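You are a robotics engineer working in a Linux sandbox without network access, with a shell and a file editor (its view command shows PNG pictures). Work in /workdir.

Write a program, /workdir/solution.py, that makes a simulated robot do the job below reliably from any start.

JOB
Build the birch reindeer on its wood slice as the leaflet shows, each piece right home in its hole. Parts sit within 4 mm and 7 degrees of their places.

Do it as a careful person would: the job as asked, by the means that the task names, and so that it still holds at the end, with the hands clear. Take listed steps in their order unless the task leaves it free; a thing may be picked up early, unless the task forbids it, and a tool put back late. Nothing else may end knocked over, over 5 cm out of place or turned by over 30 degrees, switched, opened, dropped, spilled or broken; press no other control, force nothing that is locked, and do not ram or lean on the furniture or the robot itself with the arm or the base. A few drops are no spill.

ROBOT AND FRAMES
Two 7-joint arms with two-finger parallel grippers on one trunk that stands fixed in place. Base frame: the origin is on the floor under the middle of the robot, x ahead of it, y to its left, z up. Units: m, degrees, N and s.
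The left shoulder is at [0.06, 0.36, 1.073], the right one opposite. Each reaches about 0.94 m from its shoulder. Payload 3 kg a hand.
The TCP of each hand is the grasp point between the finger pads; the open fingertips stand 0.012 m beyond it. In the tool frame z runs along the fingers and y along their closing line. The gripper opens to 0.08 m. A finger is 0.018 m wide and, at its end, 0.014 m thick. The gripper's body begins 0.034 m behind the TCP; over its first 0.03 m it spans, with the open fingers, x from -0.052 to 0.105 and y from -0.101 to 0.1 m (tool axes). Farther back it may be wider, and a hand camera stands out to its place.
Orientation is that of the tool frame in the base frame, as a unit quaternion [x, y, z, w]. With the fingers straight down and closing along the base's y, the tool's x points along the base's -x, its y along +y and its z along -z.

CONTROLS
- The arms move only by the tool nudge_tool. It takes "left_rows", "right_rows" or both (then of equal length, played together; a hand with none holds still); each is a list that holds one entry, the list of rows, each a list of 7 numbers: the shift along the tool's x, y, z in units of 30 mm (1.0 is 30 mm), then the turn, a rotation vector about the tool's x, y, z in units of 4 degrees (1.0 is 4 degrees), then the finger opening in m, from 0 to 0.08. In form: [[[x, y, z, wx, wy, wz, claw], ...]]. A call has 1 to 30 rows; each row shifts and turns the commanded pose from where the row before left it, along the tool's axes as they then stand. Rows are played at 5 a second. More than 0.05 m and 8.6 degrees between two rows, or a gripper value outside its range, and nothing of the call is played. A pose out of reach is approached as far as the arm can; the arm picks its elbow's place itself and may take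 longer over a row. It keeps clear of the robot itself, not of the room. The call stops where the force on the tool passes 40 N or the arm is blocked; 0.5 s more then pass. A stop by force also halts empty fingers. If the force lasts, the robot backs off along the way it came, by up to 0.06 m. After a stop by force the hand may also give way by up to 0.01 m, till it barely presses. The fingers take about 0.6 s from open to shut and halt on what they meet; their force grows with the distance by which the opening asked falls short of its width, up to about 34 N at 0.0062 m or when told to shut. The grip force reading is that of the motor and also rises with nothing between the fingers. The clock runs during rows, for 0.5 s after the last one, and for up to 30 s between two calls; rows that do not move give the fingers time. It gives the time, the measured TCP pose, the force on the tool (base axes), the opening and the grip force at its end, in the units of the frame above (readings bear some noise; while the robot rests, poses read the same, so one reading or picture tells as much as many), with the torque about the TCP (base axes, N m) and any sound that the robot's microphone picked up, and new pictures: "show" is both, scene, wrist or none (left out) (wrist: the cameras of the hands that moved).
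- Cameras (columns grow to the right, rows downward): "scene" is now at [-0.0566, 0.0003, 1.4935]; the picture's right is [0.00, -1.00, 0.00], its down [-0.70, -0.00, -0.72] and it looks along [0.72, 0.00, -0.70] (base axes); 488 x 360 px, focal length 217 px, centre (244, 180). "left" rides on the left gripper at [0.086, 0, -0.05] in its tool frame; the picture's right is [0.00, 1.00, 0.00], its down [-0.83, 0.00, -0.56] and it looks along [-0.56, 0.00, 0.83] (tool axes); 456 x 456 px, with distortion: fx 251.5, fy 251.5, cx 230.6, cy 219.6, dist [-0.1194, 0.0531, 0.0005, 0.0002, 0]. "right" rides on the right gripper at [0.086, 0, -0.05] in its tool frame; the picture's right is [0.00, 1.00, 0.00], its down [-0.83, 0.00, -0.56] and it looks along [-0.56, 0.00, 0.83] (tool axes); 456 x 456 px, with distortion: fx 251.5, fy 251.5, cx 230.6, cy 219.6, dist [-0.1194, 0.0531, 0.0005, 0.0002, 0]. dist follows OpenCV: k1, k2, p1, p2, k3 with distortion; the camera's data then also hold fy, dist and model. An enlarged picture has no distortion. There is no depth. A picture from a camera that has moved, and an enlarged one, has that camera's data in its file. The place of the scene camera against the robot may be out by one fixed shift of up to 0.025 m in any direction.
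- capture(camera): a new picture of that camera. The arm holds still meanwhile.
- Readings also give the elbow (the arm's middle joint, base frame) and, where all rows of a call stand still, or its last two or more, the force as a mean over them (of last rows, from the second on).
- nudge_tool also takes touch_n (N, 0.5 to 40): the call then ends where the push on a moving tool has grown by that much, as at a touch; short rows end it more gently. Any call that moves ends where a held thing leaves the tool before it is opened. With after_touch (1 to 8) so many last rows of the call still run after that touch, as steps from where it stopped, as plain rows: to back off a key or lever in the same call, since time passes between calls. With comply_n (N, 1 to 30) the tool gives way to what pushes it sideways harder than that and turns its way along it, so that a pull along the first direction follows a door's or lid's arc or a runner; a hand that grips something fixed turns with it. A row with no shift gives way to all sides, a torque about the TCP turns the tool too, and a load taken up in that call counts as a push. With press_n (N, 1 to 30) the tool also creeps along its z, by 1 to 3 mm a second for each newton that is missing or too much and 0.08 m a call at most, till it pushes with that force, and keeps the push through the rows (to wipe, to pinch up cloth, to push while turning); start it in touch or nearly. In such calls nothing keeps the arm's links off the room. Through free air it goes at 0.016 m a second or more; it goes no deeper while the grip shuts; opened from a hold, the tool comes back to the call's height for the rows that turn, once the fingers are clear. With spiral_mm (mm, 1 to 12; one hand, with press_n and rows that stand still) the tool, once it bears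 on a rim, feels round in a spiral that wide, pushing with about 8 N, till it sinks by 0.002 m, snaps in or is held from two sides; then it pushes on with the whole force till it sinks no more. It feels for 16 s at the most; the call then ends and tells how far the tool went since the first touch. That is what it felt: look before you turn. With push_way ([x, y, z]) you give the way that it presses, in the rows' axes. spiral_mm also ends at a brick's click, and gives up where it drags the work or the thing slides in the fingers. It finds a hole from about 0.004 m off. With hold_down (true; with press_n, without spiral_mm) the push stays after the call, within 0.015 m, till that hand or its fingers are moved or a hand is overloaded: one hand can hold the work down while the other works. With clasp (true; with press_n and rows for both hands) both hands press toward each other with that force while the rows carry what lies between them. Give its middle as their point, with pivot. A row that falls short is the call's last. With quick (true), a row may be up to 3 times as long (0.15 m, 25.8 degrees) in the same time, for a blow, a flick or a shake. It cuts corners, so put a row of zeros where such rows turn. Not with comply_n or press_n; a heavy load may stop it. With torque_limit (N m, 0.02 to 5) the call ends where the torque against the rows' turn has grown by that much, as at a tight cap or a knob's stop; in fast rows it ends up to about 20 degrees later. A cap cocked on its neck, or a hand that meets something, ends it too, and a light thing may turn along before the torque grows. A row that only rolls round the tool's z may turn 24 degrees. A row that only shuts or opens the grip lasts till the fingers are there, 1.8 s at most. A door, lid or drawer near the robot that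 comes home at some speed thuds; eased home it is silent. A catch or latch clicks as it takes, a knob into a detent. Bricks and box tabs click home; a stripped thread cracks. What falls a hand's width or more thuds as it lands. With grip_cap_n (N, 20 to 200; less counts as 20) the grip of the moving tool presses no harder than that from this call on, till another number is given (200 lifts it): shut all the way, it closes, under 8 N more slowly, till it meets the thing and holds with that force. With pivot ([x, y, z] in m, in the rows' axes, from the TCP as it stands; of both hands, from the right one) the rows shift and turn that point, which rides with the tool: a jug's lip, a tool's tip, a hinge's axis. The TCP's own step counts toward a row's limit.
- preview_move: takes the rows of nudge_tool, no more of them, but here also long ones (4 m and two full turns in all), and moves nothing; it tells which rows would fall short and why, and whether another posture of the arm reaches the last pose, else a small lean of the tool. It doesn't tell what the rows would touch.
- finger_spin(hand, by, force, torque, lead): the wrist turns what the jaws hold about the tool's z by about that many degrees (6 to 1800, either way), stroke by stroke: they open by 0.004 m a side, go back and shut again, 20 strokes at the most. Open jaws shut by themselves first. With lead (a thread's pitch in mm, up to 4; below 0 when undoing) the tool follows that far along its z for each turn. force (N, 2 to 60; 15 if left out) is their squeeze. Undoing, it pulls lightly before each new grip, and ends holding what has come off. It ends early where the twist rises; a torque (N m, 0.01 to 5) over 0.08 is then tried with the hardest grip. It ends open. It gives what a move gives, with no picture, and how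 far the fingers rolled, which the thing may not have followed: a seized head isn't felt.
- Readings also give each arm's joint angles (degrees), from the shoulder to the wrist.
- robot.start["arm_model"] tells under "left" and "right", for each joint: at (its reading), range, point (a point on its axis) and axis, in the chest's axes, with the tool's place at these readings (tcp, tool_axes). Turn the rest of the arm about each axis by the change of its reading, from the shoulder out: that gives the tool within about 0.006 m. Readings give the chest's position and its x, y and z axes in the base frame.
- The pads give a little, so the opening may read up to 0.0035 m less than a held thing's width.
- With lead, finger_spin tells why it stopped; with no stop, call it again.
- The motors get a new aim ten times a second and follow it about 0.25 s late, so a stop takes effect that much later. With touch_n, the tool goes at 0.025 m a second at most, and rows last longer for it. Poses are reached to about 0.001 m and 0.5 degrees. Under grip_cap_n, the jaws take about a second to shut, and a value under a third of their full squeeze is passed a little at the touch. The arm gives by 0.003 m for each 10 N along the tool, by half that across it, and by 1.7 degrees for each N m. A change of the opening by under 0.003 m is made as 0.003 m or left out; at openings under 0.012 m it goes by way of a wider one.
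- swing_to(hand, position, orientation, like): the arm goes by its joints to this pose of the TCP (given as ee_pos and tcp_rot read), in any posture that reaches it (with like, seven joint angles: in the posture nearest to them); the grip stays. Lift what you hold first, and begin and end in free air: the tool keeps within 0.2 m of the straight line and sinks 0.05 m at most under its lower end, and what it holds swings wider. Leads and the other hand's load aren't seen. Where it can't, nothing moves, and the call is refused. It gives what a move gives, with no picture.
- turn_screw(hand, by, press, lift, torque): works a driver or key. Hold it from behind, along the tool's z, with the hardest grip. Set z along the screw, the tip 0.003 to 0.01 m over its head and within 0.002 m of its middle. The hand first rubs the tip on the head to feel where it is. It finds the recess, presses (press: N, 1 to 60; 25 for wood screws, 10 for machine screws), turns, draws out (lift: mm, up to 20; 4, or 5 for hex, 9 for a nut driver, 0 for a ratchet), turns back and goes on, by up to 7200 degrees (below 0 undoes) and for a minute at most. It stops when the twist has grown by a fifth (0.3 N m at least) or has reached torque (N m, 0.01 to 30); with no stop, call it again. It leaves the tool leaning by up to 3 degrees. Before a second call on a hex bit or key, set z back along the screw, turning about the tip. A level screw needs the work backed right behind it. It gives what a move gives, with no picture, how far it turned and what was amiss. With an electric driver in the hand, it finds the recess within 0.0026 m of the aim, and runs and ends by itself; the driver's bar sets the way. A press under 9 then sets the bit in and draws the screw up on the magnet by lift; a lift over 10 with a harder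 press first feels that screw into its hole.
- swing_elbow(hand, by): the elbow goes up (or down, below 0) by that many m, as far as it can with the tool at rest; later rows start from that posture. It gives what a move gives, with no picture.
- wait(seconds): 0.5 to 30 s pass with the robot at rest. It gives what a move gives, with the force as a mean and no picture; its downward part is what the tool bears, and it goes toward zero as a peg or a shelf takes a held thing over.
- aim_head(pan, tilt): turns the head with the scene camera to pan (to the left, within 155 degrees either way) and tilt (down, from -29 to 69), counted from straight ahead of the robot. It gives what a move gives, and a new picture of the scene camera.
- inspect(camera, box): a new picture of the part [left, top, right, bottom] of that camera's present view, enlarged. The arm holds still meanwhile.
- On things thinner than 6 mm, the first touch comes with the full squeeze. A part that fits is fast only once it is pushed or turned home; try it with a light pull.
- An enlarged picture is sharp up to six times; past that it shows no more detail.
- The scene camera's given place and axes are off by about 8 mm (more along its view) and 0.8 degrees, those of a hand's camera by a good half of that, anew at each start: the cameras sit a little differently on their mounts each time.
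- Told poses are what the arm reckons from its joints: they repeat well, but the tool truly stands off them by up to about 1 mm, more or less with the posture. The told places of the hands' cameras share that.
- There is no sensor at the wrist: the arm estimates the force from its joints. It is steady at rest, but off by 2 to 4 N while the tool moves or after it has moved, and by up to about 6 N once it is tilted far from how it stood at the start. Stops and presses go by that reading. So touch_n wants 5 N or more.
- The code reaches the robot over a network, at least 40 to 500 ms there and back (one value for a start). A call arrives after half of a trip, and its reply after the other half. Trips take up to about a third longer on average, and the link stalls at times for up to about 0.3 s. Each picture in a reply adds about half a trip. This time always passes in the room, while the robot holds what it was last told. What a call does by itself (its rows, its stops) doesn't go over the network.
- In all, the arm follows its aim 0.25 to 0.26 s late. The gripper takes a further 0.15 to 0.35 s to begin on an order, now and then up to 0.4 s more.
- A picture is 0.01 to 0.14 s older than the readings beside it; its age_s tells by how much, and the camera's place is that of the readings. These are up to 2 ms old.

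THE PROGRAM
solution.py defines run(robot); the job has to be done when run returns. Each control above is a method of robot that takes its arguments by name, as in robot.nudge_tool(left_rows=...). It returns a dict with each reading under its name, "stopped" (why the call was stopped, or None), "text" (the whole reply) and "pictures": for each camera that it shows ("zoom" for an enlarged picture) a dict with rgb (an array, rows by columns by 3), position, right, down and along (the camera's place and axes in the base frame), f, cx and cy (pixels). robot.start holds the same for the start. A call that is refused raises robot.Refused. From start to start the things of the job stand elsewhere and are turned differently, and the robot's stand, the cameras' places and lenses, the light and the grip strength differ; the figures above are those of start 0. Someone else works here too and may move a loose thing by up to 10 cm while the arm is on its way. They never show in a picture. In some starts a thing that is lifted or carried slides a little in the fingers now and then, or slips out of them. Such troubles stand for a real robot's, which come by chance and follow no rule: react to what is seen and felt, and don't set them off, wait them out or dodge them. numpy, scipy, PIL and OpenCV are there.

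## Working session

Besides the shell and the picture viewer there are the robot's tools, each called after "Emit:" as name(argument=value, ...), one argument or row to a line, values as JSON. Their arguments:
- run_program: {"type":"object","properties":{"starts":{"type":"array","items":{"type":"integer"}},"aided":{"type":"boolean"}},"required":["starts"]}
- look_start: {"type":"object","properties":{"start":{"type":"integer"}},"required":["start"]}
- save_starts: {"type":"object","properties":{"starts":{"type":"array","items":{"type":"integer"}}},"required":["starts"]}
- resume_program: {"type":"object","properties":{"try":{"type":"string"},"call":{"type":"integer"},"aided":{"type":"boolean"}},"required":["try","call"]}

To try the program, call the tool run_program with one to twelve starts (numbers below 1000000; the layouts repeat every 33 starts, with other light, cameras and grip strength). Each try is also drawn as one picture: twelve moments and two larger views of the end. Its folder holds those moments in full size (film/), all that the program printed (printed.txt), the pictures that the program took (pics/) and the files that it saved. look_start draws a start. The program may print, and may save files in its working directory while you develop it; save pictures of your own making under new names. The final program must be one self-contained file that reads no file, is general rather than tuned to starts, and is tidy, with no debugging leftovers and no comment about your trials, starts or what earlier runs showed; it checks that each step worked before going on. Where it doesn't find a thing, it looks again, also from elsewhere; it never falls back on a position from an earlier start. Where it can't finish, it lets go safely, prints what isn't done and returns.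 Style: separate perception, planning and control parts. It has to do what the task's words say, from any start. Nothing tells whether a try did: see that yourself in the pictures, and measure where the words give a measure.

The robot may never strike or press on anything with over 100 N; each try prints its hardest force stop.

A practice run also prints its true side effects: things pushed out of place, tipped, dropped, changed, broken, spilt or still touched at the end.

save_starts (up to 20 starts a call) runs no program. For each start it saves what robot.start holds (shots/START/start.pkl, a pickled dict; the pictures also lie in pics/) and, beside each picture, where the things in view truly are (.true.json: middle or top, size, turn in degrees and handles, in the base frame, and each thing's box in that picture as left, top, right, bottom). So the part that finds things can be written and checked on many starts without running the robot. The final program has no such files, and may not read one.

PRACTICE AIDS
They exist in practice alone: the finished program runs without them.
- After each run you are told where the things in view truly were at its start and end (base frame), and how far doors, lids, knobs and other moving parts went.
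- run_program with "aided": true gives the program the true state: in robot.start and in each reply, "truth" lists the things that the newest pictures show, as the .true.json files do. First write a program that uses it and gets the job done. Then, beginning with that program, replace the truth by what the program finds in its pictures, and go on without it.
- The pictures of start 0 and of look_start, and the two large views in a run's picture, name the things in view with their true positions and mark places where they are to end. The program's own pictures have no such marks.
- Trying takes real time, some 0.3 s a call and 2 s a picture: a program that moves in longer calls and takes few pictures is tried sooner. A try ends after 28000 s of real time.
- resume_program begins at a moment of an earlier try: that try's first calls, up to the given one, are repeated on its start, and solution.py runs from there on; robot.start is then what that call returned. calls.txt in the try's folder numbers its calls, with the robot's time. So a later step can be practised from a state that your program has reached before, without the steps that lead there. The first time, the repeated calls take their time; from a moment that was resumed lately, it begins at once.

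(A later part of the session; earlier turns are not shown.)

```bash
cd /workdir && ls -la . src dev && cat src/00_head.py src/10_geometry.py
```

```text
.:
total 56
drwxr-xr-x  8 agent agent 4096 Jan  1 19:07 .
drwxr-xr-x 22 root  root  4096 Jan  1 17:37 ..
drwxr-xr-x  2 agent agent 4096 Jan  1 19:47 dev
-rw-r--r--  1 agent agent 1010 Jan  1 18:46 lay.py
-rw-r--r--  1 agent agent  651 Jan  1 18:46 mont.py
drwxr-xr-x  2 agent agent 4096 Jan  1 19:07 pics
-rw-r--r--  1 agent agent 1076 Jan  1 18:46 plotlay.py
drwxr-xr-x 13 agent agent 4096 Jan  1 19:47 runs
drwxr-xr-x 35 agent agent 4096 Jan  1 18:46 shots
-rw-r--r--  1 agent agent 8801 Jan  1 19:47 solution.py
drwxr-xr-x  2 agent agent 4096 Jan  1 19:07 src
drwxr-xr-x  3 agent agent 4096 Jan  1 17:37 start0

dev:
total 80
drwxr-xr-x 2 agent agent 4096 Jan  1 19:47 .
drwxr-xr-x 8 agent agent 4096 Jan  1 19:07 ..
-rw-r--r-- 1 agent agent 3068 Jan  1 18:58 ba0.py
-rw-r--r-- 1 agent agent 1310 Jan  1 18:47 e1.py
-rw-r--r-- 1 agent agent 1726 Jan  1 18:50 e2.py
-rw-r--r-- 1 agent agent 2352 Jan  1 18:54 e3.py
-rw-r--r-- 1 agent agent 1850 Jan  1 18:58 e4.py
-rw-r--r-- 1 agent agent 4148 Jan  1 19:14 e5.py
-rw-r--r-- 1 agent agent 3664 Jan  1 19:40 e6.py
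-rw-r--r-- 1 agent agent 3175 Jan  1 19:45 e7.py
-rw-r--r-- 1 agent agent 3791 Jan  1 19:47 e8.py
-rw-r--r-- 1 agent agent 4079 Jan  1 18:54 lib0.py
-rw-r--r-- 1 agent agent  383 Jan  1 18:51 load.py
-rw-r--r-- 1 agent agent 5011 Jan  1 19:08 meas.py
-rw-r--r-- 1 agent agent 1756 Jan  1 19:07 meas_antler.py
-rw-r--r-- 1 agent agent  931 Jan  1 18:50 rec.py
-rw-r--r-- 1 agent agent 5458 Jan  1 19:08 shapes_dev.py

src:
total 20
drwxr-xr-x 2 agent agent 4096 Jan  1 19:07 .
drwxr-xr-x 8 agent agent 4096 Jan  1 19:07 ..
-rw-r--r-- 1 agent agent  607 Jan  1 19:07 00_head.py
-rw-r--r-- 1 agent agent 5721 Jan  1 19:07 10_geometry.py
"""Builds the birch reindeer on its wood slice, in the leaflet's order.

Parts: geometry, part models, perception, planning, control, and the job itself.
Lengths are in m, angles in degrees, poses are 4x4 matrices in the robot's base frame.
"""
import itertools
from dataclasses import dataclass, field

import cv2
import numpy as np
from scipy import ndimage
from scipy.optimize import least_squares
from scipy.spatial.transform import Rotation

MM = 0.001
HANDS = ("left", "right")
X, Y, Z = np.eye(3)


class Trouble(Exception):
    """A step did not work out; the message says what was seen or felt."""


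# ======================================================================================
# Geometry
# ======================================================================================

def unit(v):
    v = np.asarray(v, float)
    return v / np.maximum(np.linalg.norm(v, axis=-1, keepdims=True), 1e-12)


def frame(rotation=None, position=(0, 0, 0)):
    pose = np.eye(4)
    if rotation is not None:
        pose[:3, :3] = rotation
    pose[:3, 3] = position
    return pose


def shift(x=0.0, y=0.0, z=0.0):
    return frame(None, (x, y, z))


def turn(axis, degrees):
    return frame(Rotation.from_rotvec(unit(axis) * np.radians(degrees)).as_matrix())


def inverse(pose):
    return frame(pose[:3, :3].T, -pose[:3, :3].T @ pose[:3, 3])


def apply(pose, points):
    return np.asarray(points) @ pose[:3, :3].T + pose[:3, 3]


def moved(pose, offset):
    """The pose shifted by an offset in base axes."""
    return shift(*offset) @ pose


def twisted(pose, step):
    """The pose after a small shift and rotation vector (radians), both in its own axes."""
    return pose @ frame(Rotation.from_rotvec(step[3:]).as_matrix(), step[:3])


def difference(a, b):
    """The step for which twisted(a, step) is b."""
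    rel = inverse(a) @ b
    return np.r_[rel[:3, 3], Rotation.from_matrix(rel[:3, :3]).as_rotvec()]


def gap(a, b):
    """Distance and angle between two poses."""
    step = difference(a, b)
    return np.linalg.norm(step[:3]), np.degrees(np.linalg.norm(step[3:]))


def angle_between(u, v):
    return np.degrees(np.arccos(np.clip(unit(u) @ unit(v), -1, 1)))


def heading(direction):
    return np.degrees(np.arctan2(direction[1], direction[0]))


def wrap(degrees):
    return (degrees + 180) % 360 - 180


def swing(u, v):
    """The smallest rotation that takes direction u to direction v."""
    axis = np.cross(u, v)
    return turn(axis, angle_between(u, v)) if np.linalg.norm(axis) > 1e-9 else np.eye(4)


@dataclass
class Solid:
    """A box, optionally cut round: about one axis (a cylinder) or about its origin (a ball)."""
    low: np.ndarray
    high: np.ndarray
    pose: np.ndarray = field(default_factory=lambda: np.eye(4))
    round_axes: np.ndarray = None
    radius: float = 0.0

    def at(self, pose):
        return Solid(self.low, self.high, pose @ self.pose, self.round_axes, self.radius)

    def local(self, points):
        return (points - self.pose[:3, 3]) @ self.pose[:3, :3]

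    def distance(self, points):
        """Signed distance of points from the surface, never overrated."""
        p = self.local(points)
        out = np.maximum(self.low - p, p - self.high)
        if self.round_axes is not None:
            radial = np.linalg.norm(p * self.round_axes, axis=-1, keepdims=True) - self.radius
            flat = np.where(self.round_axes > 0, out, -1.0).max(-1, keepdims=True)
            along = np.where(self.round_axes > 0, -1.0, out).max(-1, keepdims=True)
            out = np.concatenate([np.maximum(radial, flat), along], -1)
        return np.linalg.norm(np.maximum(out, 0), axis=-1) + np.minimum(out.max(-1), 0)

    def span(self, origin, directions):
        """How far along rays from one origin they enter and leave; enter > leave for a miss."""
        o, d = self.local(origin), directions @ self.pose[:3, :3]
        d = np.where(np.abs(d) < 1e-9, 1e-9, d)
        a, b = (self.low - o) / d, (self.high - o) / d
        enter, leave = np.minimum(a, b).max(-1), np.maximum(a, b).min(-1)
        if self.round_axes is not None:
            o, d = o * self.round_axes, d * self.round_axes
            square = (d * d).sum(-1)
            middle = -(d @ o) / square
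            half = middle ** 2 - (o @ o - self.radius ** 2) / square
            root = np.sqrt(np.maximum(half, 0))
            enter = np.where(half > 0, np.maximum(enter, middle - root), np.inf)
            leave = np.minimum(leave, middle + root)
        return enter, leave

    def surface(self, spacing):
        """Points spread over the surface."""
        counts = np.ceil((self.high - self.low) / spacing).astype(int) + 1
        ticks = [np.linspace(a, b, n) for a, b, n in zip(self.low, self.high, counts)]
        p = np.stack(np.meshgrid(*ticks, indexing="ij"), -1).reshape(-1, 3)
        p = p[(np.isclose(p, self.low) | np.isclose(p, self.high)).any(1)]
        if self.round_axes is not None:
            radial = np.linalg.norm(p * self.round_axes, axis=1, keepdims=True)
            p = p * np.where(self.round_axes > 0, np.minimum(1, self.radius / (radial + 1e-9)), 1)
        return apply(self.pose, p)


def box(low, high):
    return Solid(np.array(low) * MM, np.array(high) * MM)


def rod(radius, bottom, top):
    """An upright cylinder; sizes in mm, as for box, log and ball."""
    return Solid(np.array([-radius, -radius, bottom]) * MM, np.array([radius, radius, top]) * MM,
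                 round_axes=X + Y, radius=radius * MM)


def log(radius, length, flat):
    """A cylinder along x, cut flat so far under its axis."""
    return Solid(np.array([-length / 2, -radius, -flat]) * MM, np.array([length / 2, radius, radius]) * MM,
                 round_axes=Y + Z, radius=radius * MM)


def ball(radius):
    return Solid(-np.ones(3) * radius * MM, np.ones(3) * radius * MM, round_axes=np.ones(3), radius=radius * MM)


def hidden(eye, points, solids, slack=0.6 * MM):
    """Which points one of the solids hides from the eye."""
    reach = np.linalg.norm(points - eye, axis=-1)
    directions = (points - eye) / reach[..., None]
    covered = np.zeros(reach.shape, bool)
    for solid in solids:
        enter, leave = solid.span(eye, directions)
        covered |= np.minimum(leave, reach) - np.maximum(enter, 0) > slack
    return covered
```

```bash
cd /workdir && cat dev/shapes_dev.py dev/lib0.py dev/rec.py dev/load.py lay.py mont.py
```

```text
def circle(centre, radius, axis=Z, count=36, dark=False):
    """Samples of a circular edge (mm): rows of point, tangent, and direction to its dark side."""
    u = unit(np.cross(axis, Y if abs(axis[1]) < 0.9 else X))
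    v = np.cross(axis, u)
    t = np.linspace(0, 2 * np.pi, count, endpoint=False)[:, None]
    out = np.cos(t) * u + np.sin(t) * v
    return np.stack([(np.array(centre) + radius * out) * MM, np.cross(axis, out), -out * dark], 1)


def segment(a, b, count, dark=(0, 0, 0)):
    """Samples of a straight edge (mm), clear of its corners."""
    a, b = np.array(a, float), np.array(b, float)
    points = a + (np.arange(count)[:, None] + 0.7) / (count + 0.4) * (b - a)
    return np.stack([points * MM, np.tile(unit(b - a), (count, 1)), np.tile(dark, (count, 1))], 1)


def draped(edge, radius):
    """An edge drawn in plan, laid onto the top of a log of this radius."""
    edge = edge.copy()
    y = edge[:, 0, 1]
    z = np.sqrt((radius * MM) ** 2 - y ** 2)
    edge[:, 0, 2] = z
    edge[:, 1:, 2] = -edge[:, 1:, 1] * (y / z)[:, None]
    return edge


def slot(x, y, length, width):
    corners = [np.array([x + i * width / 2, y + j * length / 2, 0]) for i, j in ((1, 1), (-1, 1), (-1, -1), (1, -1))]
    return np.concatenate([segment(a, b, 5, unit((x, y, 0) - (a + b) / 2))
                           for a, b in zip(corners, corners[1:] + corners[:1])])


def log_ends(radius, length, flat):
    t = np.linspace(-1, 1, 36)[:, None] * (np.arccos(-flat / radius) - 0.05)
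    out = np.sin(t) * Y + np.cos(t) * Z
    half = np.sqrt(radius ** 2 - flat ** 2)
    edges = []
    for x in (-length / 2, length / 2):
        edges.append(np.stack([(x * X + radius * out) * MM, np.cross(X, out), 0 * out], 1))
    return edges


def box_edges(solid, spacing=2.0):
    corners = np.array(list(itertools.product(*zip(solid.low, solid.high))))
    edges = []
    for a, b in itertools.combinations(corners, 2):
        if np.count_nonzero(a != b) == 1:
            count = int(np.linalg.norm(b - a) / MM / spacing) + 1
            edges.append(segment(apply(solid.pose, a) / MM, apply(solid.pose, b) / MM, count))
    return edges


def silhouette(solid, eye):
    """Samples of the line where the eye's rays graze a round solid."""
    e = solid.local(eye) / MM
    r = solid.radius / MM
    across = e * solid.round_axes
    distance = max(np.linalg.norm(across), r * 1.01)
    centre, spread = unit(across) * r * r / distance, r * np.sqrt(1 - (r / distance) ** 2)
    if solid.round_axes.all():
        edge = circle(centre, spread, unit(e), 48)
    else:
        axis = 1 - solid.round_axes
        side = spread * np.cross(axis, unit(across))
        a, b = axis * solid.low / MM, axis * solid.high / MM
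        count = int(np.clip(np.linalg.norm(b - a) / 1.5, 12, 30))
        edge = np.concatenate([segment(a + centre + s * side, b + centre + s * side, count) for s in (1, -1)])
    return placed_edge(solid.pose, edge)


def placed_edge(pose, edge):
    edge = edge @ pose[:3, :3].T
    edge[:, 0] += pose[:3, 3]
    return edge


@dataclass
class Shape:
    solids: list
    edges: list
    rounded: list = ()

    def outline(self, pose, eye):
        local_eye = apply(inverse(pose), eye)
        return np.concatenate(self.edges + [silhouette(s, local_eye) for s in self.rounded])


def peg(radius, length, chamfer):
    h = length / 2
    shank = rod(radius, chamfer - h, h - chamfer)
    edges = [circle((0, 0, s * z), r) for s in (1, -1) for z, r in ((h, radius - chamfer), (h - chamfer, radius))]
    return Shape([shank, rod(radius - chamfer, -h, h)], edges, [shank])


def bar(a, b, width, thickness=4.0):
    """A flat bar in the x-z plane from a to b (mm)."""
    along = np.array([b[0] - a[0], 0, b[1] - a[1]])
    solid = box((-width / 2, -thickness / 2, 0), (width / 2, thickness / 2, np.linalg.norm(along)))
    return solid.at(shift(a[0] * MM, 0, a[1] * MM) @ swing(Z, along))


def find_edges(img, uv, normal, signed, reach):
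    """For each sample, the offset (pixels) along its normal to the likeliest edge, and its strength."""
    stride = max(1.0, reach / 14)
    steps = np.arange(-int(reach / stride) - 5, int(reach / stride) + 6) * stride
    along = normal[:, ::-1] * [1, -1]
    profile = 0
    for side in (-2.0, 0.0, 2.0):
        at = (uv[:, None] + steps[:, None] * normal[:, None] + side * along[:, None]).astype(np.float32)
        profile = profile + cv2.remap(img, at[..., 0], at[..., 1], cv2.INTER_LINEAR, borderMode=cv2.BORDER_REPLICATE) / 3
    slope = ndimage.gaussian_filter1d(profile, 1.2, axis=1, order=1)
    colour = ndimage.uniform_filter1d(profile, 9, axis=1) + 8
    relative = slope / colour
    light = relative.mean(-1)
    tint = np.linalg.norm(relative - light[..., None], axis=-1)
    strength = np.where(signed[:, None], np.maximum(light, 0), np.hypot(light, 2.5 * tint))
    peak = (strength >= ndimage.maximum_filter1d(strength, 3, axis=1)) & (np.abs(steps) <= reach)
    merit = np.sqrt(np.minimum(strength, 0.25)) * np.exp(-0.5 * (steps / (0.8 * reach)) ** 2) * peak
    best = np.clip(merit.argmax(1), 3, len(steps) - 4)
    rows = np.arange(len(uv))
    near = best[:, None] + np.arange(-3, 4)
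    step_colour = unit(slope[rows, best])
    rise = (slope[rows[:, None], near] * step_colour[:, None]).sum(-1)
    rise = np.maximum(rise - 0.55 * rise.max(1, keepdims=True), 0) + 1e-9
    return (rise * steps[near]).sum(1) / rise.sum(1), strength[rows, best] * (merit.max(1) > 0)
import numpy as np, cv2, pickle, time
from scipy.spatial.transform import Rotation as Rot
np.set_printoptions(precision=4, suppress=True, linewidth=150)
DOWN = np.diag([-1.0, 1.0, -1.0])
def rz(d): return Rot.from_euler('z', d, degrees=True).as_matrix()
def ry(d): return Rot.from_euler('y', d, degrees=True).as_matrix()
def rx(d): return Rot.from_euler('x', d, degrees=True).as_matrix()
def tool(yaw, pitch=0.0):
    # pitch>0: fingers lean forward (away from camera side)
    return rz(yaw) @ ry(-pitch) @ DOWN
CAM_P = np.array([0.086, 0, -0.05]); CAM_A = np.array([-0.562, 0, 0.827])
class Bot:
    def __init__(s, robot):
        s.robot = robot; s.r = robot.start; s.cmd = {}; s.claw = {}
        s.truth = {}
        for h in ('left', 'right'):
            s.cmd[h] = s.pose(h); s.claw[h] = min(0.08, s.r[h + '_width'])
        s.log = []
        s.note(s.r)
    def note(s, r):
        if 'left_ee_pos' in r or 'right_ee_pos' in r:
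            s.r = {**s.r, **r}
        if r.get('truth'):
            t = r['truth']
            s.last_truth = t
        return r
    def pose(s, h):
        return np.array(s.r[h + '_ee_pos']), Rot.from_quat(s.r[h + '_tcp_rot']).as_matrix()
    def rows(s, h, p, R, step=0.04, turn=8.0, claw=None, start=None):
        p0, R0 = start or s.cmd[h]
        rv = Rot.from_matrix(R0.T @ R).as_rotvec()
        n = int(max(1, np.ceil(np.linalg.norm(p - p0) / step), np.ceil(np.degrees(np.linalg.norm(rv)) / turn)))
        out = []; Rk = R0
        for k in range(n):
            out.append([*(Rk.T @ (p - p0) / n / 0.03), *(np.degrees(rv) / n / 4), s.claw[h] if claw is None else claw])
            Rk = Rk @ Rot.from_rotvec(rv / n).as_matrix()
        return [[float(x) for x in r] for r in out]
    def move(s, h, p, R=None, step=0.04, turn=8.0, claw=None, **kw):
        p = np.array(p, float); R = s.cmd[h][1] if R is None else R
        if claw is not None: s.claw[h] = claw
        rows = s.rows(h, p, R, step, turn)
        while rows:
            r = s.note(s.robot.nudge_tool(**{h + '_rows': [rows[:30]]}, **kw)); rows = rows[30:]
            if r['stopped']:
                print('STOP', r['stopped']); s.cmd[h] = s.pose(h); return r
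        s.cmd[h] = (p, R)
        return r
    def still(s, h, n=1, claw=None, **kw):
        if claw is not None: s.claw[h] = claw
        return s.note(s.robot.nudge_tool(**{h + '_rows': [[[0, 0, 0, 0, 0, 0, s.claw[h]]] * n]}, **kw))
    def view(s, h, target, dist, yaw, pitch):
        R = tool(yaw, pitch)
        p = np.array(target) - R @ (CAM_P + dist * CAM_A)
        return s.move(h, p, R)
    def zoom(s, h, half, c=(230, 220)):
        r = s.note(s.robot.inspect(camera=h, box=[c[0] - half, c[1] - half, c[0] + half, c[1] + half]))
        return r
    def err(s, h):
        p, R = s.pose(h); pc, Rc = s.cmd[h]
        return (p - pc) * 1000, np.degrees(Rot.from_matrix(R @ Rc.T).as_rotvec())
def things(tr, name):
    if isinstance(tr, dict): tr = tr.get('things', tr)
    return [t for t in tr if t['name'] == name]
def Bot_go(s, h, p, R=None, fine=0, **kw):
    s.cmd[h] = s.pose(h)
    R = s.cmd[h][1] if R is None else R
    r = s.move(h, p, R, **kw)
    if 'reach' in r['text']: print('REACH', [l for l in r['text'].split('\n') if 'reach' in l])
    for _ in range(fine):
        s.cmd[h] = s.pose(h); r = s.move(h, p, R)
    return r
Bot.go = Bot_go
def Bot_show(s, h, tag, ref=(0, 0, 0)):
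    r = s.r
    extra = [l for l in r['text'].split('\n') if not l.startswith(('t:', 'left_', 'right_', 'chest', 'head', 'left joints', 'right joints'))]
    print(tag, 't', r['t'], 'p', np.round((np.array(r[h + '_ee_pos']) - ref) * 1000, 1), 'F', r[h + '_ft_force'], 'w', r[h + '_width'], r[h + '_grip_force'], extra)
Bot.show = Bot_show
def Bot_swing(b, h, p, R, **kw):
    r = b.note(b.robot.swing_to(hand=h, position=[float(x) for x in p], orientation=[float(x) for x in Rot.from_matrix(R).as_quat()], **kw))
    b.cmd[h] = (np.array(p), R)
Bot.swing = Bot_swing
def tr_of(b, name):
    return [(t['centre'], t['yaw'], t['tilt'], t['foot_top_z']) for t in things(b.last_truth, name)]

class Rec:
    """Development only: records every call."""
    def __init__(s, robot):
        s._r = robot; s.start = robot.start; s.Refused = robot.Refused; s.calls = [('start', {}, s._slim(robot.start))]
    def _slim(s, r):
        o = {k: v for k, v in r.items() if k not in ('pictures', 'arm_model')}
        o['pictures'] = {c: {**{k: v for k, v in p.items() if k != 'rgb'}, 'png': cv2.imencode('.jpg', p['rgb'][..., ::-1], [cv2.IMWRITE_JPEG_QUALITY, 97, cv2.IMWRITE_JPEG_SAMPLING_FACTOR, cv2.IMWRITE_JPEG_SAMPLING_FACTOR_444])[1]} for c, p in (r.get('pictures') or {}).items()}
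        return o
    def __getattr__(s, n):
        f = getattr(s._r, n)
        def g(**kw):
            r = f(**kw); s.calls.append((n, kw, s._slim(r))); return r
        return g
    def save(s):
        pickle.dump(s.calls, open('calls.pkl', 'wb'))
_run = run
def run(robot):
    rec = Rec(robot)
    try: _run(rec)
    finally: rec.save()
import pickle, cv2, numpy as np, glob
from scipy.spatial.transform import Rotation as Rot
np.set_printoptions(precision=4, suppress=True, linewidth=170)
def load(n):
    d=glob.glob(f'/workdir/runs/{n}*')[0]
    C=pickle.load(open(d+'/calls.pkl','rb'))
    for n,kw,r in C:
        for p in r['pictures'].values(): p['rgb']=cv2.imdecode(p.pop('png'),1)[...,::-1].copy()
    return C
import json,glob,collections,numpy as np,pickle
def truth(s):
    out={}
    for c in ('scene','right','left'):
        for t in json.load(open(f'shots/{s}/pics/000_{c}.true.json'))['things']:
            out[(t['name'],tuple(t['centre']))]=t
    return list(out.values())
if __name__=='__main__':
    by=collections.defaultdict(list)
    for s in range(33):
        for t in truth(s): by[t['name']].append((s,t))
    for n,l in by.items():
        c=np.array([t['centre'] for s,t in l]); sz=np.array([t['size'] for s,t in l]); 
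        print(n,len(l),'min',c.min(0),'max',c.max(0),'size',sz.min(0),sz.max(0),'tilt',max(t['tilt'] for s,t in l), 'z', np.array([t['foot_top_z'] for s,t in l]).min(0), np.array([t['foot_top_z'] for s,t in l]).max(0))
    for n in ['small birch slice','reindeer body','reindeer head','leg block','antler block']:
        print(n,[ (s,round(t['centre'][0],2),round(t['centre'][1],2),int(t['yaw'])) for s,t in by[n]])
    print(set(k for n,l in by.items() for s,t in l for k in t))
import sys, cv2, numpy as np
# usage: mont.py out cols scale files...
out=sys.argv[1]; cols=int(sys.argv[2]); sc=float(sys.argv[3]); fs=sys.argv[4:]
ims=[cv2.imread(f) for f in fs]
ims=[cv2.resize(i,None,fx=sc,fy=sc,interpolation=cv2.INTER_CUBIC if sc>=1 else cv2.INTER_AREA) for i in ims]
h=max(i.shape[0] for i in ims); w=max(i.shape[1] for i in ims)
rows=(len(ims)+cols-1)//cols
M=np.zeros((rows*h,cols*w,3),np.uint8)
for k,i in enumerate(ims):
    r,c=divmod(k,cols); M[r*h:r*h+i.shape[0],c*w:c*w+i.shape[1]]=i
    cv2.putText(M,'/'.join(fs[k].split('/')[-3::2])[-30:],(c*w+3,r*h+12),cv2.FONT_HERSHEY_SIMPLEX,0.4,(0,255,255),1)
cv2.imwrite(out,M)
```

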